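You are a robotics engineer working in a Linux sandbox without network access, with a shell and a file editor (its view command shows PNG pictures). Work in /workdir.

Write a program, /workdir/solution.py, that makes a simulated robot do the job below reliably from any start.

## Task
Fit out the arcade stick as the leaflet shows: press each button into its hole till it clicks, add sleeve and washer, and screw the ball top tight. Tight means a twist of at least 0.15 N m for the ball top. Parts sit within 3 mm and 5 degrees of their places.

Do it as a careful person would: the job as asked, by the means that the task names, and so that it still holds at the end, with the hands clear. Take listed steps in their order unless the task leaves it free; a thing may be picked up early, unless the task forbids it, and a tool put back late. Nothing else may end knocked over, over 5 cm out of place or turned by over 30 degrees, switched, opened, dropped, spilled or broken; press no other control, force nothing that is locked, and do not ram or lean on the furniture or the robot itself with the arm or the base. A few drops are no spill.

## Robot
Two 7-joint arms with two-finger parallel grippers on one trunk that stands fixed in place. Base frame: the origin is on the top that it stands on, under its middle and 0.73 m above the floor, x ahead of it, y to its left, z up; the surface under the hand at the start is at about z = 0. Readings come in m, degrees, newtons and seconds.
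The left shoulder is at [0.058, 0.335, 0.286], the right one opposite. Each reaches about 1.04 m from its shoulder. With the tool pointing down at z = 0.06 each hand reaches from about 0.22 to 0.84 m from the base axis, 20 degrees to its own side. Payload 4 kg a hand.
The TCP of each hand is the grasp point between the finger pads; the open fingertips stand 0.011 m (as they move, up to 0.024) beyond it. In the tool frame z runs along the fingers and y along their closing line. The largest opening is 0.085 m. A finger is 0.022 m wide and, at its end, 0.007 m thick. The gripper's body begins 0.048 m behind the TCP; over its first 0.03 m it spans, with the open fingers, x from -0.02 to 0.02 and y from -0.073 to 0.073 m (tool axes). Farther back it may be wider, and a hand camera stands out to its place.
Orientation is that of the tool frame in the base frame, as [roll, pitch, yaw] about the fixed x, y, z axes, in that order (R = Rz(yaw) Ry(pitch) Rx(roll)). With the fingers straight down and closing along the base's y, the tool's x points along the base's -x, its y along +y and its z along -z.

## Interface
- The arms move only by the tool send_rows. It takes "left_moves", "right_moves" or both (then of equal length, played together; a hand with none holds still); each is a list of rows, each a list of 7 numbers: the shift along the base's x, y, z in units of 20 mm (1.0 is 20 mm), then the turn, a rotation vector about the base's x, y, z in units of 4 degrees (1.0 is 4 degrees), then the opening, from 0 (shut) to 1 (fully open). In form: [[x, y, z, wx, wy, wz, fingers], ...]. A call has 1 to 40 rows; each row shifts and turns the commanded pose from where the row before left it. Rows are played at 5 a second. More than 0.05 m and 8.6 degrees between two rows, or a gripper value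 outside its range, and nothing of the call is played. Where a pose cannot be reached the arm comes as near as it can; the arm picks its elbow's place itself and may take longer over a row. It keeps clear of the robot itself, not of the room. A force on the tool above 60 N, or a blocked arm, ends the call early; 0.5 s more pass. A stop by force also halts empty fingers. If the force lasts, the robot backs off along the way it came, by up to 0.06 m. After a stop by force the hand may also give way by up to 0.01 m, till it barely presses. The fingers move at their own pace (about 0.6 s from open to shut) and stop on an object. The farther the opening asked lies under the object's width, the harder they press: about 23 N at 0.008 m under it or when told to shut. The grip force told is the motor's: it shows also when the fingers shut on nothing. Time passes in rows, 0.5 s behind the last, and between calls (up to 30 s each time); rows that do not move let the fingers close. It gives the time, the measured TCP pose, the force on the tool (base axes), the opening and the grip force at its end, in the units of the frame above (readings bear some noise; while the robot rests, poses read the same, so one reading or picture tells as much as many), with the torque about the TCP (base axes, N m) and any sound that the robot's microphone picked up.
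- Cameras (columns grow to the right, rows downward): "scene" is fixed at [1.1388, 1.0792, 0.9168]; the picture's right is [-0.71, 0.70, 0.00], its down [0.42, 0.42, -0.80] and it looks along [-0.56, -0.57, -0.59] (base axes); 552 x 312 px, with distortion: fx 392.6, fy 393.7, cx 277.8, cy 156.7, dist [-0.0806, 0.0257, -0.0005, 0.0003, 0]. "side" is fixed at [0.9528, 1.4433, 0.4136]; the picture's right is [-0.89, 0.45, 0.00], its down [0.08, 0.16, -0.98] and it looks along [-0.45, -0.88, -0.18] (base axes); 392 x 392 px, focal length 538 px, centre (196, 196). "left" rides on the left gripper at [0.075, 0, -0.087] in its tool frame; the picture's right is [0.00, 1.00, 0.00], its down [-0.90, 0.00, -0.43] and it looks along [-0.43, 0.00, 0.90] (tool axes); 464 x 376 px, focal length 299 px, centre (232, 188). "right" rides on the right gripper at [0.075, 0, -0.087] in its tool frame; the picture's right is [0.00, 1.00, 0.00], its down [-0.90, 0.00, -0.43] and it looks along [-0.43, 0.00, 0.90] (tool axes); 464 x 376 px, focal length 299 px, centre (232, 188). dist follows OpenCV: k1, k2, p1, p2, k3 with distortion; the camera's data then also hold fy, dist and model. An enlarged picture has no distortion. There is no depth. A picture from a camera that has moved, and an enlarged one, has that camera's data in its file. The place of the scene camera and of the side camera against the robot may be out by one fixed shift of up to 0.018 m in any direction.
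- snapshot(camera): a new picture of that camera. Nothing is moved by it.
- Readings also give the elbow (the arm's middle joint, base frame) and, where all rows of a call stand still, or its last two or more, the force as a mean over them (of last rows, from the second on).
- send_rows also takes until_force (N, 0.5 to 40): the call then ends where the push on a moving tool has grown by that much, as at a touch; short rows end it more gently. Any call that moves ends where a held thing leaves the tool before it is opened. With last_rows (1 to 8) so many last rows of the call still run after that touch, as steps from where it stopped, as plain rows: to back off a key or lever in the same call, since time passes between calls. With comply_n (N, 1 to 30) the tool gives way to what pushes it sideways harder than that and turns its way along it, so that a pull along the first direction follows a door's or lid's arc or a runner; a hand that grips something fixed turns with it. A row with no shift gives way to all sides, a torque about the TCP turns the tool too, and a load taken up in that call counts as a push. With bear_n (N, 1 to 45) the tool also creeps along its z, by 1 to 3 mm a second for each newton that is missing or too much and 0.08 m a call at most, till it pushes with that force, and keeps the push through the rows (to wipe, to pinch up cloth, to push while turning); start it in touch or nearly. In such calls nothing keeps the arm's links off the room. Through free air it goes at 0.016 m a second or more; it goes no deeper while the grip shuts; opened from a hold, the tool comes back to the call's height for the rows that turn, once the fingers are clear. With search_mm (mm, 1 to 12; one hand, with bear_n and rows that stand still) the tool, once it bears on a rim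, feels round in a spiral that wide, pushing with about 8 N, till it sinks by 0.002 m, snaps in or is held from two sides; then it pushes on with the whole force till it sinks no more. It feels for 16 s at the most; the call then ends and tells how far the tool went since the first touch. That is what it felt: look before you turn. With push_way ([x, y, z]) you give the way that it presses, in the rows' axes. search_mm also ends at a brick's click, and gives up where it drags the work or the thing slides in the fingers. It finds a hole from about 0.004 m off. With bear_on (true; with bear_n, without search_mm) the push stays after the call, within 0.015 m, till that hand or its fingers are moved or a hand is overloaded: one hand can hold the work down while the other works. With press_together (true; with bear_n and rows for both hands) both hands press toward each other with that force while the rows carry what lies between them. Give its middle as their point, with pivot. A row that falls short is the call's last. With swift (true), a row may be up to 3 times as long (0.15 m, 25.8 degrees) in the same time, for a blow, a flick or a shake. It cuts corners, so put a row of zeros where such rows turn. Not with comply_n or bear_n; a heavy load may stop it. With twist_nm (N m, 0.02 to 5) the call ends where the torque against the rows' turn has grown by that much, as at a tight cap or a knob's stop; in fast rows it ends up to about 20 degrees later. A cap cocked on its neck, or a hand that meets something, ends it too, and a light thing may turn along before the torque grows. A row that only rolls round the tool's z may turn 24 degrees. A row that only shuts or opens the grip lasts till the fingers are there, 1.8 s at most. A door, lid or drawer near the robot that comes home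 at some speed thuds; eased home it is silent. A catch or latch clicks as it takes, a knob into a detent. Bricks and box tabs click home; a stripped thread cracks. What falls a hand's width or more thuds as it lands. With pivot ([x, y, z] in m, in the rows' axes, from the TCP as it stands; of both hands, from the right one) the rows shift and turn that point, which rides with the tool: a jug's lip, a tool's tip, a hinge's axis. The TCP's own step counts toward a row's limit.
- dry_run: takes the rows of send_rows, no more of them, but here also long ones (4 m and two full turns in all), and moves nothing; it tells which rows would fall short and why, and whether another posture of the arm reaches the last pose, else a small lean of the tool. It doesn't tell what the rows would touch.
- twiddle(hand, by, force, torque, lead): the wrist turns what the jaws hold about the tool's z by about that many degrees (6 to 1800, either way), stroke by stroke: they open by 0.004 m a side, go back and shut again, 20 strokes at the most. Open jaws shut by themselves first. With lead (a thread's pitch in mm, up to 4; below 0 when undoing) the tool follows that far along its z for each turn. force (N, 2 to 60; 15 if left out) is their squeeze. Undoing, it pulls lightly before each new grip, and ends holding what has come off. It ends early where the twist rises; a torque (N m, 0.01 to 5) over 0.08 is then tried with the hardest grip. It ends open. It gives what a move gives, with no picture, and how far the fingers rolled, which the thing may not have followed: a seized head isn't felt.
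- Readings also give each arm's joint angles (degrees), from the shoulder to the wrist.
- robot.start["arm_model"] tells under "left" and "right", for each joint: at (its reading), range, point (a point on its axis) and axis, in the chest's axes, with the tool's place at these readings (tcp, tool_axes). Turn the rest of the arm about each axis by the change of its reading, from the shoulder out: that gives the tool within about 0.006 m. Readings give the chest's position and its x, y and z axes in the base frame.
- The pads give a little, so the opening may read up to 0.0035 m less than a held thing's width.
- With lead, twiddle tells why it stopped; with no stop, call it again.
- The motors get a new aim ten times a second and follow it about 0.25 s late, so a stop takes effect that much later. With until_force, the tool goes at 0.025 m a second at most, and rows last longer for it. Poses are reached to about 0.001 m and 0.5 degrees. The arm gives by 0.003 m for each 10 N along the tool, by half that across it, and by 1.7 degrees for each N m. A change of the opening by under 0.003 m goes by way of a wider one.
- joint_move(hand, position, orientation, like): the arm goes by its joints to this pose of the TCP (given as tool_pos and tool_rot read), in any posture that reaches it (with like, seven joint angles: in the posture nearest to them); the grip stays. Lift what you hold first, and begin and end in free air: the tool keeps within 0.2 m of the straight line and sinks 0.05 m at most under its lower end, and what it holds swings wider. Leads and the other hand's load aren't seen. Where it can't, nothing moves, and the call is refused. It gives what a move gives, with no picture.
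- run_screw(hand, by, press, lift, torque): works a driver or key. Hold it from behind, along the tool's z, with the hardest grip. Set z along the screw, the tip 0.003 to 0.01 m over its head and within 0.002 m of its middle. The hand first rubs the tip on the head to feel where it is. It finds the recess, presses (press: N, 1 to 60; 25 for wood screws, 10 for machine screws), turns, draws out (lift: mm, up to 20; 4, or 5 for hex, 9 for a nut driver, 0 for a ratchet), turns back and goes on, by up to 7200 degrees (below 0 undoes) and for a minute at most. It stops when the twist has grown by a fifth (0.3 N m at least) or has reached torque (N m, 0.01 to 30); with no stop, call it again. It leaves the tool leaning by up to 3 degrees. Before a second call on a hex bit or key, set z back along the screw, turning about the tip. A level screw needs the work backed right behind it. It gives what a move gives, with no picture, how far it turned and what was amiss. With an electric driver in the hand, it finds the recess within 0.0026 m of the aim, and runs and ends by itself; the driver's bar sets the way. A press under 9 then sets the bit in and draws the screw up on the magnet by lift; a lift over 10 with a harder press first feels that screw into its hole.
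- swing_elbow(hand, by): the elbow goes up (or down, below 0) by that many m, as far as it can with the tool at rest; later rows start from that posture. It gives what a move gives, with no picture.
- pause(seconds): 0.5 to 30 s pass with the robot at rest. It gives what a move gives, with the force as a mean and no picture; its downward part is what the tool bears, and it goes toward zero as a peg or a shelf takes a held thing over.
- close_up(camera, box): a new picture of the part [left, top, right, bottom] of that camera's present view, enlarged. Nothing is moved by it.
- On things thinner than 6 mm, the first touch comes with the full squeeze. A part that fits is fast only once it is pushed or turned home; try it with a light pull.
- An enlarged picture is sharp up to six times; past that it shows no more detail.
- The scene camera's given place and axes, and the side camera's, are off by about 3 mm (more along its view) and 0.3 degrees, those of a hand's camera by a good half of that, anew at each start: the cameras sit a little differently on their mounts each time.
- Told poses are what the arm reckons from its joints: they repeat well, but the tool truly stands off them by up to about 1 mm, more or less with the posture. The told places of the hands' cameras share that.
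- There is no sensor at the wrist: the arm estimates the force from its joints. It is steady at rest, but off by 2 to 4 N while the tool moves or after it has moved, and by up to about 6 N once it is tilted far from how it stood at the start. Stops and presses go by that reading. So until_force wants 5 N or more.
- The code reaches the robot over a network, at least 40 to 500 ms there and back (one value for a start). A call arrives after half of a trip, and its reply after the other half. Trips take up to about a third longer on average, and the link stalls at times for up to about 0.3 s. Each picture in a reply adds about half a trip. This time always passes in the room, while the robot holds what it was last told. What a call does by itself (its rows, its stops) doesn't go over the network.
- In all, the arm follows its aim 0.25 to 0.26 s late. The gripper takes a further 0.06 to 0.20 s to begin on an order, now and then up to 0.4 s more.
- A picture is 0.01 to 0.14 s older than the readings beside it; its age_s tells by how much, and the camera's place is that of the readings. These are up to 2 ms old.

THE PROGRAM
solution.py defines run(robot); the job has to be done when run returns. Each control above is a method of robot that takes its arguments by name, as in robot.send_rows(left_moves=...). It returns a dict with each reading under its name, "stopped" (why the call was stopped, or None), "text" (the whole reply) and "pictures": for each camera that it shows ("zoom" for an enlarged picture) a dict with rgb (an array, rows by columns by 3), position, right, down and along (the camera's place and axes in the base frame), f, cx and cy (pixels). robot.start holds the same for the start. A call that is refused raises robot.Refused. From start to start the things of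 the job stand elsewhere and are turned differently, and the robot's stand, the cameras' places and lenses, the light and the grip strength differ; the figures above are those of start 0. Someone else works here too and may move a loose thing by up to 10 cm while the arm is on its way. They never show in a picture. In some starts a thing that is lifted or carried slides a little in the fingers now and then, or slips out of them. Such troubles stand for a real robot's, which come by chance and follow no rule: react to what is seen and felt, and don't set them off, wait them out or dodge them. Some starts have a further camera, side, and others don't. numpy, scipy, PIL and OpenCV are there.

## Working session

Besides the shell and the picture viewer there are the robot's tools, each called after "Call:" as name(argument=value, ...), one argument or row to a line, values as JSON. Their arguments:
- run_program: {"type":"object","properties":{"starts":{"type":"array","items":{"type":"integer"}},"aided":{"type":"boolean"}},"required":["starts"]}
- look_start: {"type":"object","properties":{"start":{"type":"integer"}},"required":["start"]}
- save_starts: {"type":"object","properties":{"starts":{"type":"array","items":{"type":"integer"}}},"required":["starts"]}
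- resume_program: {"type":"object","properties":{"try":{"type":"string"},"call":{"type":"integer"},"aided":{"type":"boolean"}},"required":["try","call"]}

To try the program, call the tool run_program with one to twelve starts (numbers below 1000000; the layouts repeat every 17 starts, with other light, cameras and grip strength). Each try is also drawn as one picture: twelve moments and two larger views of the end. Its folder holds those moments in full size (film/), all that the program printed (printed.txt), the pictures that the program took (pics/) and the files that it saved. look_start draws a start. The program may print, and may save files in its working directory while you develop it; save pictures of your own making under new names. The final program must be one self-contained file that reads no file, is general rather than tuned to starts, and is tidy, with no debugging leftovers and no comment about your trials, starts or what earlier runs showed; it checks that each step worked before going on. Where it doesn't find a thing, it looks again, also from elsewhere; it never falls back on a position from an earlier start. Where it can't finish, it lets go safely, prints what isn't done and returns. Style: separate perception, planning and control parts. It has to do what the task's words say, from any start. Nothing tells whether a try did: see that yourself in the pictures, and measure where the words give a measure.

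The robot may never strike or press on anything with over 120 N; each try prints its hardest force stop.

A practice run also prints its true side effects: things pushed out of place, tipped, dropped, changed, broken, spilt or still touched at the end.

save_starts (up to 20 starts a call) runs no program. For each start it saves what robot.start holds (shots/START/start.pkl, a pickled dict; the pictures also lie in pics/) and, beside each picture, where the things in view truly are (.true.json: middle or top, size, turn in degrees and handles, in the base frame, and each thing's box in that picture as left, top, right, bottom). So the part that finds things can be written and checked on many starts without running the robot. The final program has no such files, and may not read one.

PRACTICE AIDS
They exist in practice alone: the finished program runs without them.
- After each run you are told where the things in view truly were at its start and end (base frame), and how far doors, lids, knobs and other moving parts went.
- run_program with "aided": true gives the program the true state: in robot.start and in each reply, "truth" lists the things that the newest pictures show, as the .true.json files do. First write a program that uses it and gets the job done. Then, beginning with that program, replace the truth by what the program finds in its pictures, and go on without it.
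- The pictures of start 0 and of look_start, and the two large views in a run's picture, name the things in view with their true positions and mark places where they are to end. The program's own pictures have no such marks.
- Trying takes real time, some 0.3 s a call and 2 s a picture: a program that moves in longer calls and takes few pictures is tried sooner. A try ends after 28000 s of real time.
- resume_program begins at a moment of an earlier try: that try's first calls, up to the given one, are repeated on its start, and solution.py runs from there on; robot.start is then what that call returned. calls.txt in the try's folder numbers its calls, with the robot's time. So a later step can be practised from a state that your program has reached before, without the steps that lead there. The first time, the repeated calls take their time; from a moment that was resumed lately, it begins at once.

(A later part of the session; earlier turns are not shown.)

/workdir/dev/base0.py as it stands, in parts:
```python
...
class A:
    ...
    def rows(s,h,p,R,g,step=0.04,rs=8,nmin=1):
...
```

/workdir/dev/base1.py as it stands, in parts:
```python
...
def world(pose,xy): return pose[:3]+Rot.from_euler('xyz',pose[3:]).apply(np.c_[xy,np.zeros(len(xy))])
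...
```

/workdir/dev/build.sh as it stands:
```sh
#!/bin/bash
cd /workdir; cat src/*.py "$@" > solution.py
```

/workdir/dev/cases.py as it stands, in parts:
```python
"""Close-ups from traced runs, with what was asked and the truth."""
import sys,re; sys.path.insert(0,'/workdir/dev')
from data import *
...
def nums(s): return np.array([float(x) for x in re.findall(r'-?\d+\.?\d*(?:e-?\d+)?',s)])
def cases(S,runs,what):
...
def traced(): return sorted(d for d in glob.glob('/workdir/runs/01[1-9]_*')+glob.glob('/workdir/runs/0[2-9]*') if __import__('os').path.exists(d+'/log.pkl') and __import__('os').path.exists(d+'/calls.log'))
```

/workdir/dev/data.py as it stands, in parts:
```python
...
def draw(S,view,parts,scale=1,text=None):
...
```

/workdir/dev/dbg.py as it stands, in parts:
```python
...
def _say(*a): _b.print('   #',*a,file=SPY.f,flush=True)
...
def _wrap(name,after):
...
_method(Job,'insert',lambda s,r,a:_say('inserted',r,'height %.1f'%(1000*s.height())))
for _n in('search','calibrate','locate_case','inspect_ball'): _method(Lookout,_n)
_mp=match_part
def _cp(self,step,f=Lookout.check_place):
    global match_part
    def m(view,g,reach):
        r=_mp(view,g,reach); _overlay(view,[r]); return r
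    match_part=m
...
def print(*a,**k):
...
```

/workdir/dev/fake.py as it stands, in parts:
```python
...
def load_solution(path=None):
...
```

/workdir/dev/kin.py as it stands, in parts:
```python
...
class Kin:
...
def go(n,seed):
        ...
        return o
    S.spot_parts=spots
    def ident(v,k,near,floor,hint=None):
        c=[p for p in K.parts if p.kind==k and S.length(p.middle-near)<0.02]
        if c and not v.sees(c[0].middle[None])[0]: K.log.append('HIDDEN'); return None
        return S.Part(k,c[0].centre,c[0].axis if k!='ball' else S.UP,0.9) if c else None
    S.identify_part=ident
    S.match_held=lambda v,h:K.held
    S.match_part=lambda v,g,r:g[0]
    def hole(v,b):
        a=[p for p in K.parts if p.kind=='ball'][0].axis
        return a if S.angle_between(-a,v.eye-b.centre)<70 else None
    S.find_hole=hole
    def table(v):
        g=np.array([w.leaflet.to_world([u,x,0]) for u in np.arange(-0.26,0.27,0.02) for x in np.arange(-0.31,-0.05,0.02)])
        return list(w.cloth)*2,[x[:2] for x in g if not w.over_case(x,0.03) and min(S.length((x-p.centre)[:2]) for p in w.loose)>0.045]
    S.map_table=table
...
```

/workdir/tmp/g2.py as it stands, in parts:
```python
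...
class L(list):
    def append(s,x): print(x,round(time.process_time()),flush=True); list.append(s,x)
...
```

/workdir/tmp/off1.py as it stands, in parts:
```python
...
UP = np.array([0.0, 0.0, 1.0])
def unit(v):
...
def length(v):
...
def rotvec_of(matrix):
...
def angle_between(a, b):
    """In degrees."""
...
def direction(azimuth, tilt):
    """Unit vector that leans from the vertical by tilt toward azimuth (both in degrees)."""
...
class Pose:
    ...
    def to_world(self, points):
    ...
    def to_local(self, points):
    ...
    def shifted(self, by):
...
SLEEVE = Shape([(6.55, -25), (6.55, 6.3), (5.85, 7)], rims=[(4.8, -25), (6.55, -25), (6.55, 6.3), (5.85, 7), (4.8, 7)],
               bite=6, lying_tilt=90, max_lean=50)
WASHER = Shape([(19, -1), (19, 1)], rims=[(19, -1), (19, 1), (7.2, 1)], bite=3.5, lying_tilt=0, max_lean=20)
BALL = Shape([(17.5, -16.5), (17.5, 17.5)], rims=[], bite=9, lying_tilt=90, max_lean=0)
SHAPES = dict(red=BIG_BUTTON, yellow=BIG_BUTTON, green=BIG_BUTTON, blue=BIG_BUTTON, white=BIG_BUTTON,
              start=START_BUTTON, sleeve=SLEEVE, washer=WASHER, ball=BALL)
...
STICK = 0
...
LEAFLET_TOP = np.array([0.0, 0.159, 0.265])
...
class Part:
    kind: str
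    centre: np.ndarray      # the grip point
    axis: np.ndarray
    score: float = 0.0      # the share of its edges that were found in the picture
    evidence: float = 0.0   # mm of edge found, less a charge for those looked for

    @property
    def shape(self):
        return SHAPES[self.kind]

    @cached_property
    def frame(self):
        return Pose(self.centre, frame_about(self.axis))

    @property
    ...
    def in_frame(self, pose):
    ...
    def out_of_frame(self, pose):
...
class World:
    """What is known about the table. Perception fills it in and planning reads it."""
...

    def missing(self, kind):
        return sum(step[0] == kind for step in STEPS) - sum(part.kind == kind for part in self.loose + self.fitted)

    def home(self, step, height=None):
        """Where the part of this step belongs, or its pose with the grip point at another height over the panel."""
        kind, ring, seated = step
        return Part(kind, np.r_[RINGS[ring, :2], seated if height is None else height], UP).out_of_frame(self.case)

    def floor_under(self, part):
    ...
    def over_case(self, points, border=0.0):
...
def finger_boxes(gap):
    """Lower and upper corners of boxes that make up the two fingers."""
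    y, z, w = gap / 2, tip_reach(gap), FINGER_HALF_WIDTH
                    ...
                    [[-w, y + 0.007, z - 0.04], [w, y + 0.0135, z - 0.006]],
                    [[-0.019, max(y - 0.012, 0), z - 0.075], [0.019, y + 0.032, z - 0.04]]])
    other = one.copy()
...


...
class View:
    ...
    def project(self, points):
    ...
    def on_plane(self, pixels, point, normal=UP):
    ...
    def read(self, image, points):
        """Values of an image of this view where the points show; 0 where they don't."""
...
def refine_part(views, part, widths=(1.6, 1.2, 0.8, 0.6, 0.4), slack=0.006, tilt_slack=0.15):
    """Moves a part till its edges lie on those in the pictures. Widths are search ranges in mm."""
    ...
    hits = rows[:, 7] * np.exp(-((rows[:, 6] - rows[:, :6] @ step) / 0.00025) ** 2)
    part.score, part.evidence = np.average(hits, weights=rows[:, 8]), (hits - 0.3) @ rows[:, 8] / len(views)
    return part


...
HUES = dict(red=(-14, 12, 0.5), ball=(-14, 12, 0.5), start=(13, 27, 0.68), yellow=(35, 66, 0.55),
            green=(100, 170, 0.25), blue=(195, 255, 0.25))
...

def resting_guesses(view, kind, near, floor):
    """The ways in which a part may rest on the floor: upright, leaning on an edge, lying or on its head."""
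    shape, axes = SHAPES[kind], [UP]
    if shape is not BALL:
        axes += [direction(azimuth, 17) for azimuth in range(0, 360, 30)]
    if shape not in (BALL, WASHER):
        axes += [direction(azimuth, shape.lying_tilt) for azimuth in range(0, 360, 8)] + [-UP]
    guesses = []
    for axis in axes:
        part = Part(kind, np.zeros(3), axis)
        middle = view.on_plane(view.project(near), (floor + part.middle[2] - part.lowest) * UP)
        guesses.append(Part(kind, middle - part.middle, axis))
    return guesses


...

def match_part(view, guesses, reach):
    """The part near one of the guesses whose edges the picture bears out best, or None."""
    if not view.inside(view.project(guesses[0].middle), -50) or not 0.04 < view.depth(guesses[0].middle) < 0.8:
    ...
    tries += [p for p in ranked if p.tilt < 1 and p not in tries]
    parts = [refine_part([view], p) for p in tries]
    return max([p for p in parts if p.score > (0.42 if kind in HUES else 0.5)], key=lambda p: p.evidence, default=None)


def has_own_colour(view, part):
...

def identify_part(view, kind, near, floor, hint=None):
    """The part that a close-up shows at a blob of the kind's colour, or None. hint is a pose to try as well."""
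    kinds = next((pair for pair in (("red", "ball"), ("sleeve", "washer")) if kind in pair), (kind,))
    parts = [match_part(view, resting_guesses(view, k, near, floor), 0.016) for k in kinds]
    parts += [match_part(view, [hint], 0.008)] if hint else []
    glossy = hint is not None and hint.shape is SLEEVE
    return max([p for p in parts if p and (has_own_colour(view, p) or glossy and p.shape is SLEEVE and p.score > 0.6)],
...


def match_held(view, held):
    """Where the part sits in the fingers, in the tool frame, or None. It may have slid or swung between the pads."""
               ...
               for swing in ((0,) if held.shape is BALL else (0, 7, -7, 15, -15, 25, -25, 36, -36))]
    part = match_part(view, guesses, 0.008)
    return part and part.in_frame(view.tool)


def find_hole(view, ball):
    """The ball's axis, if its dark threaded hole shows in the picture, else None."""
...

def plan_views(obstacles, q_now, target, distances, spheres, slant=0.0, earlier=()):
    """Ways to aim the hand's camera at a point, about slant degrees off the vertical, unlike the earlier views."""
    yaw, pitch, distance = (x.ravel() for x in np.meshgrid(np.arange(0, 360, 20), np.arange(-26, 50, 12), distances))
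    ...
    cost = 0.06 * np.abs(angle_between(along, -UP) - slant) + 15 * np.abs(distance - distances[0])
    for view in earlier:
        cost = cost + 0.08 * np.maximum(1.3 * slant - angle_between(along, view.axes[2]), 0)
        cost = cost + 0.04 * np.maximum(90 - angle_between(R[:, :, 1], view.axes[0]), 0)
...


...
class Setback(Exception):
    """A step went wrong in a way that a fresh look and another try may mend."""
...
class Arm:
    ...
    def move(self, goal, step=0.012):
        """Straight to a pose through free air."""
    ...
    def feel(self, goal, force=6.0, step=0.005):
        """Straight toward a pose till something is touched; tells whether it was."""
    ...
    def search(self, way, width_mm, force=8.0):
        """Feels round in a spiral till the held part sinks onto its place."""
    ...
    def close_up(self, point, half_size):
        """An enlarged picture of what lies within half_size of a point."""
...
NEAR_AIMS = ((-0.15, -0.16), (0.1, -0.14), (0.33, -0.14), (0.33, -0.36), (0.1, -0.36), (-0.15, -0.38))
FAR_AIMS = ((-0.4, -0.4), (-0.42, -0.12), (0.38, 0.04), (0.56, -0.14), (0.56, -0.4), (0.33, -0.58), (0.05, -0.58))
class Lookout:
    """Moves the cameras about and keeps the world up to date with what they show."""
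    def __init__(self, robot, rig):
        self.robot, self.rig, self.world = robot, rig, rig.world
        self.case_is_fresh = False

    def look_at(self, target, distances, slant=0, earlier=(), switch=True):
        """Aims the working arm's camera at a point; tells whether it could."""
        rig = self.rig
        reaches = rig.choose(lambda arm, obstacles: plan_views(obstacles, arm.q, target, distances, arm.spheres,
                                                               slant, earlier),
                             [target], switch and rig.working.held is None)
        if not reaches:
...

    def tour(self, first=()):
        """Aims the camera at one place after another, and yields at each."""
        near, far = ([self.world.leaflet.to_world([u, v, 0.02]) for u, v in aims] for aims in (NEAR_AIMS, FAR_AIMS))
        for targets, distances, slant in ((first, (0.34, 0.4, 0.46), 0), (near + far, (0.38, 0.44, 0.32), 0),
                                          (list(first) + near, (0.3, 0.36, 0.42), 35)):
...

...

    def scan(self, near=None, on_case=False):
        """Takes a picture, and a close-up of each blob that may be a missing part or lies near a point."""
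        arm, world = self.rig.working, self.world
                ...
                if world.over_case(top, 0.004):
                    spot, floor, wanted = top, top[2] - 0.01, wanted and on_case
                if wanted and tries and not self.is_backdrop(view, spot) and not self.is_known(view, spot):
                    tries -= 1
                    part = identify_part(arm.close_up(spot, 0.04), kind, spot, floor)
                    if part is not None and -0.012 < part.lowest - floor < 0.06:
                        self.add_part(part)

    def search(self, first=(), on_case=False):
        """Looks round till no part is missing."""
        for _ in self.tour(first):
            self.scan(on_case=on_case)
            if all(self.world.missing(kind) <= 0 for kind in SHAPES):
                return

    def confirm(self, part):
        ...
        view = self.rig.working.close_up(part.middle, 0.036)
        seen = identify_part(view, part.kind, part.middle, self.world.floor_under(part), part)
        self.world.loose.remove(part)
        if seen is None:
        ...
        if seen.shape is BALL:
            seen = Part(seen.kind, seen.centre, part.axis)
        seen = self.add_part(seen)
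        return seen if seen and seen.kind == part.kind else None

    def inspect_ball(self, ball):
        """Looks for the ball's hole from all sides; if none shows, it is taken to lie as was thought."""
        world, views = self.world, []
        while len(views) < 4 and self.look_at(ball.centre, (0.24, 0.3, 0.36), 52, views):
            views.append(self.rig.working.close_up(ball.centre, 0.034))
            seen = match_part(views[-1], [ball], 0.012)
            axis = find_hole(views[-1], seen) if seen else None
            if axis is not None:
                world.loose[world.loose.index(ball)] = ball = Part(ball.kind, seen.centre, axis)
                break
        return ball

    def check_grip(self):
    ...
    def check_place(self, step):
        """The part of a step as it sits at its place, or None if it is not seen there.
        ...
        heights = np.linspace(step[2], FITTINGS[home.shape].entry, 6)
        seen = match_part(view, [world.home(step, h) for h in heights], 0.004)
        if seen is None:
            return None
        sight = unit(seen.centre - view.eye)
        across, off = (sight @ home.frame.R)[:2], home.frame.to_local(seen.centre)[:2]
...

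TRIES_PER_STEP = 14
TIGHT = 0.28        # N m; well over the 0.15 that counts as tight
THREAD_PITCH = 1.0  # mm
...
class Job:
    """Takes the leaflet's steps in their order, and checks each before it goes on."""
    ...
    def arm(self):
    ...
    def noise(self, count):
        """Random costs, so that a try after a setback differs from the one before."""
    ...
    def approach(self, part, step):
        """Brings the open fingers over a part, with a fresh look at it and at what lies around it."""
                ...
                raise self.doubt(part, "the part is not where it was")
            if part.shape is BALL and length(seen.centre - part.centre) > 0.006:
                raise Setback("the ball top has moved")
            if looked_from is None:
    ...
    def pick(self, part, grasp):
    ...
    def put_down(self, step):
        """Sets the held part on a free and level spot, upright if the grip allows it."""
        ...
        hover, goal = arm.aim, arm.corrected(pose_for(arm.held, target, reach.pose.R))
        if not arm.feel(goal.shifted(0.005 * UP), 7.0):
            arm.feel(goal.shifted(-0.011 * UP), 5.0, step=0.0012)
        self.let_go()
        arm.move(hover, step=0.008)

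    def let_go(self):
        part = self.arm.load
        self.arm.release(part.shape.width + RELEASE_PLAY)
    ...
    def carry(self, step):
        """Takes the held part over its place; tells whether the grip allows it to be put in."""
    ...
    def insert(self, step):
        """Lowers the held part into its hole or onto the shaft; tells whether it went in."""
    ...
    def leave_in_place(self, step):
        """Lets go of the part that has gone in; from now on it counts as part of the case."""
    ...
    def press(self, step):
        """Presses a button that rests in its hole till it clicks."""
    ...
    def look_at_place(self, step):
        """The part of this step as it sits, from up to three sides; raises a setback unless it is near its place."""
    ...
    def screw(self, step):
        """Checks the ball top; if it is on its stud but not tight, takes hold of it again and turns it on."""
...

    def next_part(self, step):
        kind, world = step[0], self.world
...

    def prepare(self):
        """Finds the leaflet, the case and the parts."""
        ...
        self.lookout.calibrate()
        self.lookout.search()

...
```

```bash
cd /workdir && cat > dev/ed.py <<'P'
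def sub(f,a,b,n=1):
    f='/workdir/'+f; s=open(f).read(); assert s.count(a)==n,(f,a,s.count(a)); open(f,'w').write(s.replace(a,b))
C,V,E,PA,SC,PL,CO,LO,J=['src/'+x+'.py' for x in('10_common','20_view','22_edges','24_parts','26_scene','30_planning','40_control','50_lookout','60_job')]
P
python3 - <<'P'
import sys; sys.path.insert(0,'/workdir/dev')
from ed import *
sub(C,'''    evidence: float = 0.0   # mm of edge found, less a charge for those looked for

''','''    shown: float = 0.0      # mm of its edges that the picture should show

    def evidence(self, charge=0.3):
        """The length of edge that was found, less a charge on all that was looked for."""
        return self.shown * (self.score - charge)

    def flipped(self):
        return Part(self.kind, 2 * self.middle - self.centre, -self.axis, self.score)

''')
sub(C,'[[-0.019, max(y - 0.012, 0), z - 0.075]','[[-0.019, max(y - 0.012, min(y, 0.007)), z - 0.075]')
sub(E,'''    part.score, part.evidence = np.average(hits, weights=rows[:, 8]), (hits - 0.3) @ rows[:, 8] / len(views)''',
'''    part.score, part.shown = np.average(hits, weights=rows[:, 8]), rows[:, 8].sum() / len(views)''')
sub(PA,'''def match_part(view, guesses, reach):
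    """The part near one of the guesses whose edges the picture bears out best, or None."""''','''def match_part(view, guesses, reach, least=0.42, merit=Part.evidence):
    """The part near one of the guesses whose edges the picture bears out best, if at least by that share."""''')
sub(PA,'''    return max([p for p in parts if p.score > (0.42 if kind in HUES else 0.5)], key=lambda p: p.evidence, default=None)''',
'''    return max([p for p in parts if p.score > least], key=merit, default=None)''')
sub(PA,'''    parts = [match_part(view, resting_guesses(view, k, near, floor), 0.016) for k in kinds]
    parts += [match_part(view, [hint], 0.008)] if hint else []
''','''    least = 0.42 if kind in HUES else 0.52
    parts = [match_part(view, resting_guesses(view, k, near, floor), 0.016, least) for k in kinds]
    parts += [match_part(view, [hint], 0.008, least)] if hint else []
''')
sub(PA,'''               key=lambda p: p.evidence, default=None)''','''               key=lambda p: p.evidence(0.5), default=None)''')
sub(PA,'''    part = match_part(view, guesses, 0.008)
    return part and part.in_frame(view.tool)''','''    part = match_part(view, guesses, 0.008, 0.42 if held.kind in HUES else 0.5,
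                      lambda p: p.evidence() * (1 - 0.01 * angle_between(p.axis, guesses[0].axis)))
    return part and part.in_frame(view.tool)''')
sub(PL,'''def plan_views(obstacles, q_now, target, distances, spheres, slant=0.0, earlier=()):
    """Ways to aim the hand's camera at a point, about slant degrees off the vertical, unlike the earlier views."""''',
'''def plan_views(obstacles, q_now, target, distances, spheres, slant=0.0, earlier=(), side=None):
    """Ways to aim the hand's camera at a point, about slant degrees off the vertical, unlike the earlier views.

    side is the direction from the point toward the camera's wanted place, if that matters.
    """''')
sub(PL,'''    for view in earlier:
        cost = cost + 0.08''','''    if side is not None:
        cost = cost + 0.1 * angle_between(along[:, :2], -side[:2])
    for view in earlier:
        cost = cost + 0.08''')
sub(LO,'''    def look_at(self, target, distances, slant=0, earlier=(), switch=True):''','''    def look_at(self, target, distances, slant=0, earlier=(), side=None, switch=True):''')
sub(LO,'''slant, earlier),
                             [target]''','''slant, earlier, side),
                             [target]''')
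sub(LO,'''    def search(self, first=(), on_case=False):
        """Looks round till no part is missing."""
        for _ in self.tour(first):
            self.scan(on_case=on_case)
            if all(self.world.missing(kind) <= 0 for kind in SHAPES):
                return
''','''    def search(self, kinds, first=(), on_case=False):
        """Looks round till no part of these kinds is missing."""
        for _ in self.tour(first):
            self.scan(on_case=on_case)
            if all(self.world.missing(kind) <= 0 for kind in kinds):
                return
''')
sub(LO,'''            seen = Part(seen.kind, seen.centre, part.axis)
''','''            seen = Part(seen.kind, seen.centre, part.axis, seen.score)
        elif seen.shape is SLEEVE and 45 < seen.tilt < 135 and seen.axis @ part.axis < 0:
            seen = seen.flipped()
''')
sub(LO,'''        world, views = self.world, []
        while len(views) < 4 and self.look_at(ball.centre, (0.24, 0.3, 0.36), 52, views):
            views.append(self.rig.working.close_up(ball.centre, 0.034))
            seen = match_part(views[-1], [ball], 0.012)
            axis = find_hole(views[-1], seen) if seen else None
            if axis is not None:
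                world.loose[world.loose.index(ball)] = ball = Part(ball.kind, seen.centre, axis)
                break
        return ball
''','''        views = []
        while len(views) < 4 and self.look_at(ball.centre, (0.24, 0.3, 0.36), 52, views):
            views.append(self.rig.working.close_up(ball.centre, 0.034))
            seen = match_part(views[-1], [ball], 0.012)
            axis = find_hole(views[-1], seen) if seen else None
            if axis is not None:
                return self.world.replace(ball, Part(ball.kind, seen.centre, axis, seen.score))
        return ball

    def inspect_sleeve(self, sleeve):
        """Looks at both ends of a lying sleeve to tell which of them is its chamfered top."""
        ways, votes = [sleeve, sleeve.flipped()], np.zeros(2)
        for side in (sleeve.axis, -sleeve.axis):
            if self.look_at(sleeve.middle, (0.2, 0.26, 0.32), 52, side=side):
                view = self.rig.working.close_up(sleeve.middle, 0.034)
                seen = [match_part(view, [way], 0.01) for way in ways]
                votes += [part.evidence() if part else 0 for part in seen]
                ways = [new or old for new, old in zip(seen, ways)]
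        return self.world.replace(sleeve, ways[votes.argmax()])
''')
sub(C,'''    def home(self, step, height=None):''','''    def replace(self, old, new):
        self.loose[self.loose.index(old)] = new
        return new

    def home(self, step, height=None):''')
sub(LO,'''        seen = match_part(view, [world.home(step, h) for h in heights], 0.004)
        if seen is None:
            return None
''','''        guesses = [world.home(step, h) for h in heights] + [home.flipped()] * (home.shape is SLEEVE)
        seen = match_part(view, guesses, 0.004, 0.38)
        if seen is None:
            return None
        seen = seen.flipped() if seen.tilt > 90 else seen
''')
sub(J,'''            if part.shape is BALL and length(seen.centre - part.centre) > 0.006:
                raise Setback("the ball top has moved")''','''            if length(seen.middle - part.middle) > 0.008 and (part.shape is BALL or part.shape is SLEEVE and seen.tilt > 45):
                raise Setback("the part has moved")''')
sub(J,'self.lookout.search()','self.lookout.search(SHAPES)')
P
cat > tmp/s3.py <<'P'
import sys; sys.path.insert(0,'/workdir/dev')
from cases import *
S=load_solution(); ims=[]
for c in cases(S,traced(),r'# held sleeve'):
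    v=c['view']; x=nums(c['line'].split('->')[0]); h=S.Part('sleeve',x[:3]/1000,S.unit(x[3:6]))
    if c['n'] in(539,545): h=S.Part('sleeve',np.array([-6.7,-1.1,26.1])/1000,S.unit([-.715,0,-.698]))
    r=S.match_held(v,h); t=[t for t in c['truth'] if t[0]=='sleeve']
    w=r and r.out_of_frame(v.tool)
    print(c['run'],c['n'],r and ((r.centre*1000).round(1),round(r.tilt,1),round(r.score,2),'world tilt',round(w.tilt,1),t and (t[0][3],((w.middle-t[0][1])*1000).round(1))))
class R: pass
for c in cases(S,traced(),r'# place'):
    if c['step'][0] not in('sleeve','washer','ball'): continue
    R.world=S.World(case=c['case']); R.working=R; R.close_up=lambda *a:c['view']
    st=[s for s in S.STEPS if s[0]==c['step'][0]][0]
    r=S.Lookout(None,R).check_place(st)
    print(c['run'],c['n'],st[0],r and (round(r.score,2),(R.world.home(st).frame.to_local(r.centre)*1000).round(1),round(r.tilt,1)))
    if st[0]=='ball' and c['n']>530 and c['run']=='011_start14': break
P
python3 tmp/s3.py 2>&1 | sed 's/np.float64//g;s/array//g' | cut -c1-160; sed -i "s/if st\[0\]=='ball' and c.*/pass/" tmp/s3.py
```

```text
011_start14 443 (([-2.7,  0.2, 21.8]), (169.5), (0.62), 'world tilt', (2.4), (2, ([0.6, 0.4, 0.4])))
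011_start14 447 (([-2.4,  0.1, 21.7]), (169.6), (0.78), 'world tilt', (0.6), (1, ([-0.3,  0.5,  1.2])))
011_start14 450 (([-2.1,  0. , 21.4]), (169.6), (0.8), 'world tilt', (0.3), (0, ([-0.2,  0.7,  1.3])))
011_start14 482 (([-3.1, -0.8, 22.6]), (179.4), (0.8), 'world tilt', (0.6), (1, ([0.9, 0.4, 0.2])))
011_start14 486 (([-3.2, -0.6, 22.3]), (179.6), (0.82), 'world tilt', (1.5), (1, ([ 0.9,  0.6, -0.5])))
011_start14 489 (([-2.9, -0.9, 22.1]), (179.4), (0.81), 'world tilt', (1.3), (1, ([ 0.6,  0.9, -0.2])))
011_start14 492 (([-2.9, -0.5, 22.3]), (179.6), (0.81), 'world tilt', (1.8), (2, ([1.2, 0.5, 0.1])))
015_start18 512 (([ 0.4,  1.5, 21.5]), (92.6), (0.68), 'world tilt', (90.3), (90, ([-0.1, -1.6, -1.9])))
015_start18 515 (([-1.1,  1.7, 23.9]), (88.4), (0.7), 'world tilt', (95.7), (91, ([-2.7, -2.3, -3.9])))
015_start18 534 (([-6. , -1.1, 25.2]), (137.2), (0.83), 'world tilt', (89.0), (90, ([-2.5, -1.5, -0.9])))
015_start18 539 (([-6.7,  1.5, 24.9]), (137.3), (0.76), 'world tilt', (3.4), (2, ([-1.4,  0.5, -1.8])))
015_start18 545 (([-5.8,  0.1, 25.3]), (137.0), (0.84), 'world tilt', (68.5), (69, ([-0.4, -1.6, -1.4])))
015_start18 665 (([ 1.4,  0.7, 25.7]), (107.2), (0.82), 'world tilt', (90.0), (89, ([-0.9, -2.2, -1.5])))
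015_start18 668 (([ 1.2,  0.7, 25.6]), (107.3), (0.82), 'world tilt', (89.2), (89, ([-0.2, -2.4, -1.1])))
015_start18 692 (([-5. ,  0.8, 25.3]), (137.3), (0.69), 'world tilt', (90.6), (91, ([ 0.4, -0.1, -2.3])))
015_start18 697 (([-5.1,  0.2, 26. ]), (137.4), (0.71), 'world tilt', (6.3), (175, ([ 0.4, -3.3, -1.3])))
015_start18 700 (([-4.9, -0.3, 25.9]), (136.9), (0.7), 'world tilt', (5.0), (177, ([ 0.8, -2.9, -0.6])))
015_start22 508 (([ 0. ,  0.3, 18.3]), (179.2), (0.79), 'world tilt', (0.7), (0, ([-0.9,  1.1,  1. ])))
015_start22 512 (([ 0.1,  0.3, 18.3]), (179.2), (0.82), 'world tilt', (1.6), (1, ([-0.3,  0.7,  1.7])))
015_start22 515 (([-0.2,  0.5, 18.5]), (179.2), (0.83), 'world tilt', (1.6), (2, ([-1.3,  0.9,  0.8])))
015_start7 379 (([-0.8, -1.1, 18. ]), (179.1), (0.71), 'world tilt', (0.9), (1, ([ 0.3, -0.9,  1.5])))
015_start7 383 (([-0. , -0.7, 18.1]), (179.0), (0.67), 'world tilt', (0.3), (1, ([0.6, 0. , 0.9])))
015_start7 386 (([-4.3, -0.6, 23.1]), (175.1), (0.65), 'world tilt', (2.2), (3, ([ 2.8,  3.7, -4. ])))
011_start14 460 sleeve ((0.6), ([ 0.2,  0.1, -0. ]), (0.5))
011_start14 465 sleeve ((0.56), ([ 0.1, -0.1,  0.2]), (0.3))
011_start14 470 sleeve ((0.67), ([ 0.2,  0.1, -0.7]), (1.8))
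011_start14 502 sleeve ((0.61), ([-0.2,  0. ,  0.4]), (0.3))
011_start14 507 sleeve ((0.57), ([-0.1,  0.4, -1. ]), (2.0))
011_start14 537 washer ((0.77), ([-0.5,  0.6, -0. ]), (0.2))
011_start14 586 ball ((0.88), ([-0.1, -0. , -0.6]), (0.0))
```

```bash
cd /workdir && cat > tmp/s4.py <<'P'
import sys; sys.path.insert(0,'/workdir/dev')
from cases import *
S=load_solution(); ims=[]
for c in cases(S,traced(),r'# held sleeve'):
    if (c['run'][-2:],c['n']) not in(('t7',383),('t7',386),('22',515),('14',450)): continue
    v=c['view']; x=nums(c['line'].split('->')[0]); h=S.Part('sleeve',x[:3]/1000,S.unit(x[3:6]))
    r=S.match_held(v,h); print(c['line'][:200])
    q=S.refine_part([v],h.out_of_frame(v.tool)); print('  from prior',(q.in_frame(v.tool).centre*1000).round(1),round(q.score,2),round(q.evidence()))
    ims.append(draw(S,v,[r.out_of_frame(v.tool)]))
cv2.imwrite('tmp/a.png',np.hstack(ims))
class R: pass
for c in cases(S,traced()[-3:],r'# place'):
    if c['step'][0] not in('sleeve','washer','ball'): continue
    R.world=S.World(case=c['case']); R.working=R; R.close_up=lambda *a:c['view']
    st=[s for s in S.STEPS if s[0]==c['step'][0]][0]
    r=S.Lookout(None,R).check_place(st)
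    print(c['run'],c['n'],st[0],r and (round(r.score,2),(R.world.home(st).frame.to_local(r.centre)*1000).round(1),round(r.tilt,1)))
P
python3 tmp/s4.py 2>&1 | sed 's/np.float64//g;s/array//g'
```

```text
# held sleeve [-0.7  0.1 19.2] ax [ 0.183  0.032 -0.983] tilt 169.3 sc 0.75 -> sleeve [-0.4  0.  19. ] ax [ 0.182  0.033 -0.983] tilt 169.3 sc 0.72 | err [-1.   1.6  3.9] true tilt 0
  from prior [-2.1  0.  21.4] 0.8 55
# held sleeve [-0.9 -0.1 18.7] ax [-0.043 -0.008 -0.999] tilt 177.5 sc 0.67 -> sleeve [-1.5  0.3 19.1] ax [-0.052  0.004 -0.999] tilt 177.0 sc 0.67 | err [-1.5  1.7  0.2] true tilt 2
  from prior [-3.9  0.3 23.2] 0.67 37
# held sleeve [-1.6 -1.  19.3] ax [-0.02  -0.009 -1.   ] tilt 178.7 sc 0.66 -> sleeve [-1.4 -1.1 19.3] ax [-0.053 -0.029 -0.998] tilt 176.5 sc 0.52 | err [ 1.4  0.8 -0.2] true tilt 1
  from prior [-4.  -0.6 23. ] 0.63 31
# held sleeve [-1.4 -1.1 19.3] ax [-0.053 -0.029 -0.998] tilt 176.5 sc 0.52 -> sleeve [-1.1 -1.2 18.4] ax [-0.049 -0.035 -0.998] tilt 176.6 sc 0.60 | err [1.4 1.  0.5] true tilt 3
  from prior [-4.3 -0.7 23.2] 0.67 34
015_start18 712 sleeve ((0.76), ([ 0.1, -0.1,  0.7]), (1.3))
015_start18 717 sleeve ((0.73), ([-0.4, -0.3, -0.5]), (1.5))
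015_start18 722 sleeve ((0.74), ([-0.3, -0.2,  0.2]), (1.9))
015_start22 525 sleeve ((0.57), ([-0., -0., -0.]), (0.8))
015_start22 555 washer ((0.73), ([-0.7,  0.1, -0.1]), (1.8))
015_start7 396 sleeve ((0.49), ([-0. , -0. , -0.7]), (0.7))
015_start7 401 sleeve ((0.64), ([-0.1, -0.2, -0.2]), (0.3))
015_start7 431 washer ((0.73), ([ 0.2, -0. ,  0.5]), (0.2))
```

View /workdir/tmp/a.png

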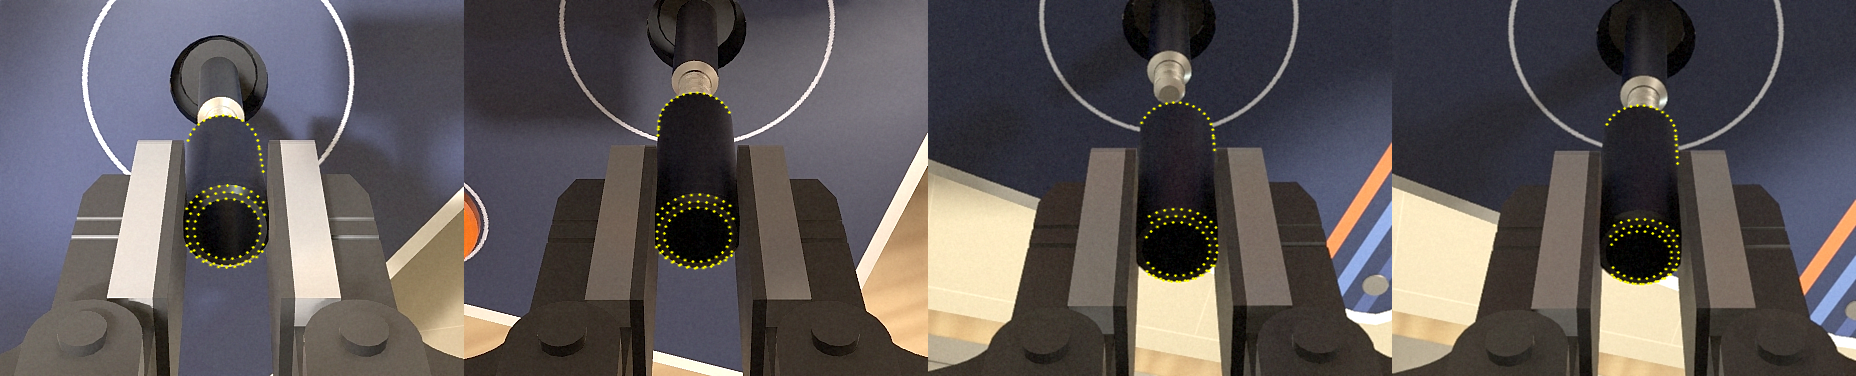

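```bash
cd /workdir && python3 - <<'P'
import sys; sys.path.insert(0,'/workdir/dev')
from ed import *
sub(PA,'''def match_part(view, guesses, reach, least=0.42, merit=Part.evidence):''','''def match_part(view, guesses, reach, least=0.42, merit=Part.evidence, slack=0.006):''')
sub(PA,'parts = [refine_part([view], p) for p in tries]','parts = [refine_part([view], p, slack=slack) for p in tries]')
sub(PA,'''                      lambda p: p.evidence() * (1 - 0.01 * angle_between(p.axis, guesses[0].axis)))''','''                      lambda p: p.evidence() * (1 - 0.01 * angle_between(p.axis, guesses[0].axis)),
                      SLACKS[held.score > 0])''')
sub(PA,'def match_held(','SLACKS = [0.002, 0.0006]\ndef match_held(')
P
cat > tmp/s5.py <<'P'
import sys; sys.path.insert(0,'/workdir/dev')
from cases import *
S=load_solution(); import collections
CS=list(cases(S,traced()[-3:]+traced()[:1],r'# held '))
for sl in([0.006,0.006],[0.003,0.001],[0.0015,0.0005]):
    S.SLACKS[:]=sl; err=collections.defaultdict(list); held=None
    for c in CS:
        k=c['line'].split()[2]
        if k in('red','yellow','blue'): continue
        v=c['view']; x=nums(c['line'].split('->')[0])
        if x[-1]==0 or held is None or held.kind!=k: held=S.Part(k,x[:3]/1000,S.unit(x[3:6]))
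        r=S.match_held(v,held); t=[t for t in c['truth'] if t[0]==k]
        if r is None: err[k].append(None); continue
        held=r; w=r.out_of_frame(v.tool)
        if t: err[k].append(round(1000*S.length((w.middle-t[0][1])[:2]),1))
    print(sl)
    for k,e in err.items(): print('  ',k,'mean %.2f'%np.mean([x for x in e if x is not None]),*e)
P
python3 tmp/s5.py
```

```text
Traceback (most recent call last):
  File "/workdir/tmp/s5.py", line 12, in <module>
    r=S.match_held(v,held); t=[t for t in c['truth'] if t[0]==k]
  File "/workdir/tmp/off1.py", line 614, in match_held
    SLACKS[held.score > 0])
    ~~~~~~^^^^^^^^^^^^^^^^
TypeError: list indices must be integers or slices, not numpy.bool
```

```bash
cd /workdir && sed -i 's/SLACKS\[held.score > 0\]/SLACKS[int(held.score > 0)]/' src/24_parts.py && python3 tmp/s5.py
```

```text
[0.006, 0.006]
   start mean 0.96 2.3 0.7 0.4 0.8 0.2 0.8 0.9 0.8 0.8 1.3 1.4 2.0 0.6 1.3 0.5 0.5
   green mean 0.99 1.6 1.2 1.3 1.3 0.9 1.1 0.8 1.0 0.7 1.3 0.1 0.6
   white mean 1.01 1.9 2.1 1.6 1.0 1.3 1.3 1.7 0.6 0.8 0.4 0.4 1.2 0.3 0.6 1.0 0.5 0.5
   sleeve mean 1.51 1.6 3.6 2.9 0.9 1.6 2.4 2.5 0.4 3.4 3.0 1.4 0.7 1.6 0.9 0.6 0.9 0.7 0.5 0.7 1.0 1.1 1.1 1.3
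   washer mean 0.98 0.5 1.5 1.2 0.7 0.7 0.7 1.7 1.1 0.7
   ball mean 1.12 2.3 0.9 1.1 0.5 0.8
[0.003, 0.001]
   start mean 0.96 2.3 1.0 0.4 0.8 0.2 0.7 0.9 0.8 0.7 1.3 1.4 2.0 0.6 1.3 0.5 0.5
   green mean 1.00 1.6 1.2 1.3 1.3 1.0 1.1 0.8 1.0 0.7 1.3 0.1 0.6
   white mean 0.99 1.9 2.1 1.5 1.0 1.2 1.2 1.6 0.6 None 0.4 0.4 1.2 0.3 0.5 1.0 0.5 0.5
   sleeve mean 1.48 1.6 2.5 2.9 1.0 1.6 2.2 2.4 0.4 2.9 2.9 1.4 0.8 1.5 0.9 0.6 1.0 1.1 0.9 0.9 1.1 1.1 1.1 1.3
   washer mean 0.98 0.5 1.4 1.2 0.7 0.7 0.7 1.7 1.1 0.8
   ball mean 1.48 2.3 0.9 2.8 0.5 0.9
[0.0015, 0.0005]
   start mean 0.88 2.3 1.1 0.3 0.8 0.4 0.6 0.9 0.7 0.6 0.9 0.6 1.9 0.5 1.3 0.6 0.6
   green mean 1.00 1.6 1.2 1.4 1.3 1.1 1.1 0.8 0.9 0.6 1.3 0.1 0.6
   white mean 0.99 1.9 2.1 1.5 1.0 1.2 1.2 1.6 0.6 None 0.4 0.4 1.2 0.3 0.5 1.0 0.5 0.5
   sleeve mean 1.58 1.6 2.6 2.9 0.9 1.6 1.9 2.2 0.5 2.2 2.3 1.5 0.8 1.5 0.9 0.7 1.1 None 1.5 1.4 2.0 1.7 1.1 1.8
   washer mean 1.02 0.5 1.4 1.2 0.7 0.7 0.7 1.8 1.2 1.0
   ball mean 1.82 2.3 0.9 3.7 1.2 1.0
```

```bash
cd /workdir && python3 - <<'P'
import sys; sys.path.insert(0,'/workdir/dev')
from ed import *
sub(PA,'SLACKS = [0.002, 0.0006]\n','')
sub(PA,'SLACKS[int(held.score > 0)])','0.0015 if held.shape is SLEEVE else 0.006)')
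sub(PA,'''def resting_guesses(view, kind, near, floor):
    """The ways in which a part may rest on the floor: upright, leaning on an edge, lying or on its head."""
    shape, axes = SHAPES[kind], [UP]
    if shape is not BALL:
        axes += [direction(azimuth, 17) for azimuth in range(0, 360, 30)]
    if shape not in (BALL, WASHER):
        axes += [direction(azimuth, shape.lying_tilt) for azimuth in range(0, 360, 8)] + [-UP]
    guesses = []
    for axis in axes:
        part = Part(kind, np.zeros(3), axis)
        middle = view.on_plane(view.project(near), (floor + part.middle[2] - part.lowest) * UP)
''','''def usual_axes(shape):
    """The ways in which a part rests on a flat floor: upright, leaning on an edge, lying or on its head."""
    axes = [UP]
    if shape is not BALL:
        axes += [direction(azimuth, 17) for azimuth in range(0, 360, 30)]
    if shape not in (BALL, WASHER):
        axes += [direction(azimuth, shape.lying_tilt) for azimuth in range(0, 360, 8)] + [-UP]
    return axes


# The ways in which a part may be propped up by something else or be caught in a hole.
ODD_AXES = [direction(azimuth, tilt) for tilt in (32, 48, 66, 106, 128, 152) for azimuth in range(0, 360, 15)]


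def resting_guesses(view, kind, axes, near, floor):
    """Parts with these axes that rest on the floor and show where the point near does."""
    guesses = []
    for axis in axes:
        part = Part(kind, np.zeros(3), axis)
        middle = view.on_plane(view.project(near), (floor + part.middle[2] - part.lowest) * UP)
''')
s=open('/workdir/'+PA).read(); a=s.index('def identify_part'); b=s.index('def match_held')
open('/workdir/'+PA,'w').write(s[:a]+'''def identify_part(view, kind, near, floor, hint=None, fallen=False):
    """The part that a close-up shows at a blob of the kind's colour, or None.

    hint is a pose to try as well. A part that may have fallen is also tried in odd attitudes, and partly sunk.
    """
    kinds = next((pair for pair in (("red", "ball"), ("sleeve", "washer")) if kind in pair), (kind,))
    least = 0.42 if kind in HUES else 0.52
    parts = [match_part(view, resting_guesses(view, k, usual_axes(SHAPES[k]), near, floor), 0.016, least)
             for k in kinds]
    parts += [match_part(view, [hint], 0.008, least)] if hint else []
    if fallen and kind != "ball" and not any(p and p.score > 0.68 for p in parts):
        view.hidden_below = floor - 0.002
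        parts += [match_part(view, resting_guesses(view, kind, ODD_AXES + [UP], near, floor - sunk), 0.016, 0.58)
                  for sunk in (0.0, 0.015)]
    glossy = hint is not None and hint.shape is SLEEVE
    return max([p for p in parts if p and (has_own_colour(view, p) or glossy and p.shape is SLEEVE and p.score > 0.6)],
               key=lambda p: p.evidence(0.5), default=None)


'''+s[b:])
sub(LO,'''        near, far = ([self.world.leaflet.to_world([u, v, 0.02]) for u, v in aims] for aims in (NEAR_AIMS, FAR_AIMS))
''','''        offset = self.rig.rng.uniform(-0.05, 0.05, 2) * (self.vain_searches > 0)
        near, far = ([self.world.leaflet.to_world([*(aim + offset), 0.02]) for aim in aims]
                     for aims in (NEAR_AIMS, FAR_AIMS))
''')
sub(LO,'''        self.case_is_fresh = False

''','''        self.case_is_fresh = False
        self.vain_searches = 0      # in a row

''')
sub(LO,'''    def scan(self, near=None, on_case=False):
        """Takes a picture, and a close-up of each blob that may be a missing part or lies near a point."""''',
'''    def scan(self, near=None, fallen=False):
        """Takes a picture, and a close-up of each blob that may be a missing part or lies near a point.

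        Only parts that may have fallen are looked for on the case.
        """''')
sub(LO,'wanted and on_case','wanted and fallen')
sub(LO,'''                    part = identify_part(arm.close_up(spot, 0.04), kind, spot, floor)
                    if part is not None and -0.012 < part.lowest - floor < 0.06:''','''                    part = identify_part(arm.close_up(spot, 0.04), kind, spot, floor, fallen=fallen)
                    if part is not None and max(floor - 0.032, -0.009) < part.lowest < floor + 0.06:''')
sub(LO,'''    def search(self, kinds, first=(), on_case=False):
        """Looks round till no part of these kinds is missing."""
        for _ in self.tour(first):
            self.scan(on_case=on_case)
            if all(self.world.missing(kind) <= 0 for kind in kinds):
                return
''','''    def search(self, kinds, first=(), fallen=False):
        """Looks round till no part of these kinds is missing."""
        for _ in self.tour(first):
            self.scan(fallen=fallen)
            if all(self.world.missing(kind) <= 0 for kind in kinds):
                self.vain_searches = 0
                return
        self.vain_searches += 1
''')
sub(LO,'''        seen = identify_part(view, part.kind, part.middle, self.world.floor_under(part), part)
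''','''        if self.world.over_case(part.centre):
            view.hidden_below = self.world.floor_under(part) - 0.002
        seen = identify_part(view, part.kind, part.middle, self.world.floor_under(part), part)
''')
s=open('/workdir/'+J).read(); a=s.index('    def next_part'); b=s.index('    def prepare')
open('/workdir/'+J,'w').write(s[:a]+'''    def find(self, step):
        """Looks for the step's part, unless it is known. One that turns up in the step's place is left there."""
        world, home = self.world, self.world.home(step)
        if self.lost_at is None and world.loose_ones(home.kind):
            return
        first, self.lost_at = [] if self.lost_at is None else [self.lost_at * [1, 1, 0] + 0.02 * UP], None
        self.lookout.search([home.kind], first, fallen=True)
        if not world.loose_ones(home.kind):
            world.loose.clear()
            world.doubts.clear()
            raise Setback("the part was not found")
        for part in world.loose_ones(home.kind):
            if length(part.middle - home.middle) < 0.009:
                world.loose.remove(part)
                world.fitted.append(home.in_frame(world.case))
                return

    def next_part(self, step):
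        """The loose part that is best taken for a step, with its attitude made sure of."""
        world, parts = self.world, self.world.loose_ones(step[0])
        costs = [p.tilt / 90 + length(p.centre - world.case.p) + 12 * max(0.66 - p.score, 0) for p in parts]
        part = parts[np.argmin(costs + self.noise(len(parts)))]
        if part.shape is SLEEVE and 45 < part.tilt < 135:
            return self.lookout.inspect_sleeve(part)
        if part.shape is BALL:
            part = self.lookout.inspect_ball(part)
            if self.misses and part.tilt < 1:
                self.misses = 0
                return world.replace(part, Part(part.kind, part.centre, direction(0, 70), part.score))
        return part

    def attempt(self, step):
        """Takes a step on from however far it has got; tells whether it is finished."""
        self.lookout.case_is_fresh = False
        if len(self.world.fitted) == self.done and self.arm.held is None:
            self.find(step)
        if len(self.world.fitted) == self.done:
            direct = True
            if self.arm.held is None:
                part, grasp, direct = self.approach(self.next_part(step), step)
                self.pick(part, grasp)
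            if not (direct and self.carry(step) and self.insert(step)):
                self.put_down(step)
                return False
            self.leave_in_place(step)
        shape = SHAPES[step[0]]
        if shape is BALL:
            self.screw(step)
        elif shape in (SLEEVE, WASHER):
            self.look_at_place(step)
        else:
            self.press(step)
        return True

    def note_slip(self, step):
        """A part that slipped right over its place may have dropped into it; any other has to be looked for."""
        lost, home = self.arm.load, self.world.home(step)
        self.arm.held = None
        if length((lost.centre - home.centre)[:2]) < 0.012:
            self.world.fitted.append(home.in_frame(self.world.case))
        else:
            self.lost_at = lost.centre

    def take_step(self, step):
        self.setbacks = self.lookout.vain_searches = 0
        self.world.doubts.clear()
        for _ in range(TRIES_PER_STEP):
            try:
                if self.attempt(step):
                    return True
            except Setback as setback:
                print(f"Step {self.done + 1} ({step[0]}): {setback}.")
                self.setbacks += 1
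                if isinstance(setback, Slipped):
                    self.note_slip(step)
            if self.lookout.vain_searches == SEARCHES_PER_STEP:
                break
        return False

'''+s[b:])
sub(J,'TRIES_PER_STEP = 14\n','TRIES_PER_STEP = 16\nSEARCHES_PER_STEP = 4\n')
sub(C,'''    def missing(self, kind):''','''    def loose_ones(self, kind):
        return [part for part in self.loose if part.kind == kind]

    def missing(self, kind):''')
sub(J,'''        if not arm.feel(goal.shifted(0.005 * UP), 7.0):
            arm.feel(goal.shifted(-0.011 * UP), 5.0, step=0.0012)
''','''        if not arm.feel(goal.shifted(0.005 * UP), 7.0):
            arm.feel(goal.shifted(-0.011 * UP), 5.0, step=0.0012)
        elif (arm.aim.p - goal.p)[2] > 0.009:
            arm.move(hover)
            self.world.level = [spot for spot in self.world.level if length(spot - target.centre[:2]) > 0.04]
            raise Setback("something lies where the part was to be set down")
''')
P
sed -i 's/def ident(v,k,near,floor,hint=None):/def ident(v,k,near,floor,hint=None,fallen=False):/; s/S.match_part=lambda v,g,r:g\[0\]/S.match_part=lambda v,g,*a:g[0]/' dev/kin.py
sed -i 's/def m(view,g,reach):/def m(view,*a):/; s/r=_mp(view,g,reach)/r=_mp(view,*a)/; s/"inspect_ball"/"inspect_ball","inspect_sleeve"/' dev/dbg.py
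sed -i "s/'locate_case','inspect_ball')/'locate_case','inspect_ball','inspect_sleeve')/" dev/dbg.py
cat >> dev/dbg.py <<'P'
_wrap('refine_leaflet',lambda r,a,t:_say('leaflet moved',(a[1].to_local(r.p)*1000).round(),np.degrees(rotvec_of(r.R@a[1].R.T))[2].round(1),'at',r.to_world(LEAFLET_TOP/2).round(3)))
P
cat > dev/skip.py <<'P'
# dev: only the stick's parts
_take=Job.take_step
def _skip(self,step):
    if step[1]!=STICK:
        self.world.fitted.append(Part(step[0],np.array([0.1,0,-0.03]),UP)); return True
    return _take(self,step)
Job.take_step=_skip
P
export OMP_NUM_THREADS=1 OPENBLAS_NUM_THREADS=1; echo 7 1 | xargs -n1 -P2 timeout 250 python3 -u dev/kin.py 2>&1 | cut -c1-330|tail -20; dev/build.sh dev/hooks.py dev/dbg.py dev/skip.py
```

```text
The arcade stick is fitted out.
L 1 sim 669 calls 344 cpu 38 l:start0/0 l:red0/0 l:yellow0/0 l:green0/0 l:blue0/0 l:white0/0 l:blue0/9 l:red17/18 l:yellow0/0 l:sleeve90/87 down89 l:sleeve89/45 l:washer0/0 l:ball0/0
The arcade stick is fitted out.
L 7 sim 608 calls 331 cpu 41 l:start0/0 l:red0/0 l:yellow0/0 l:green0/0 l:blue0/18 l:white0/0 l:blue0/0 l:red0/0 l:yellow0/0 l:sleeve0/0 l:washer0/0 l:ball93/56 down90 l:ball90/44 down0 l:ball0/0
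```

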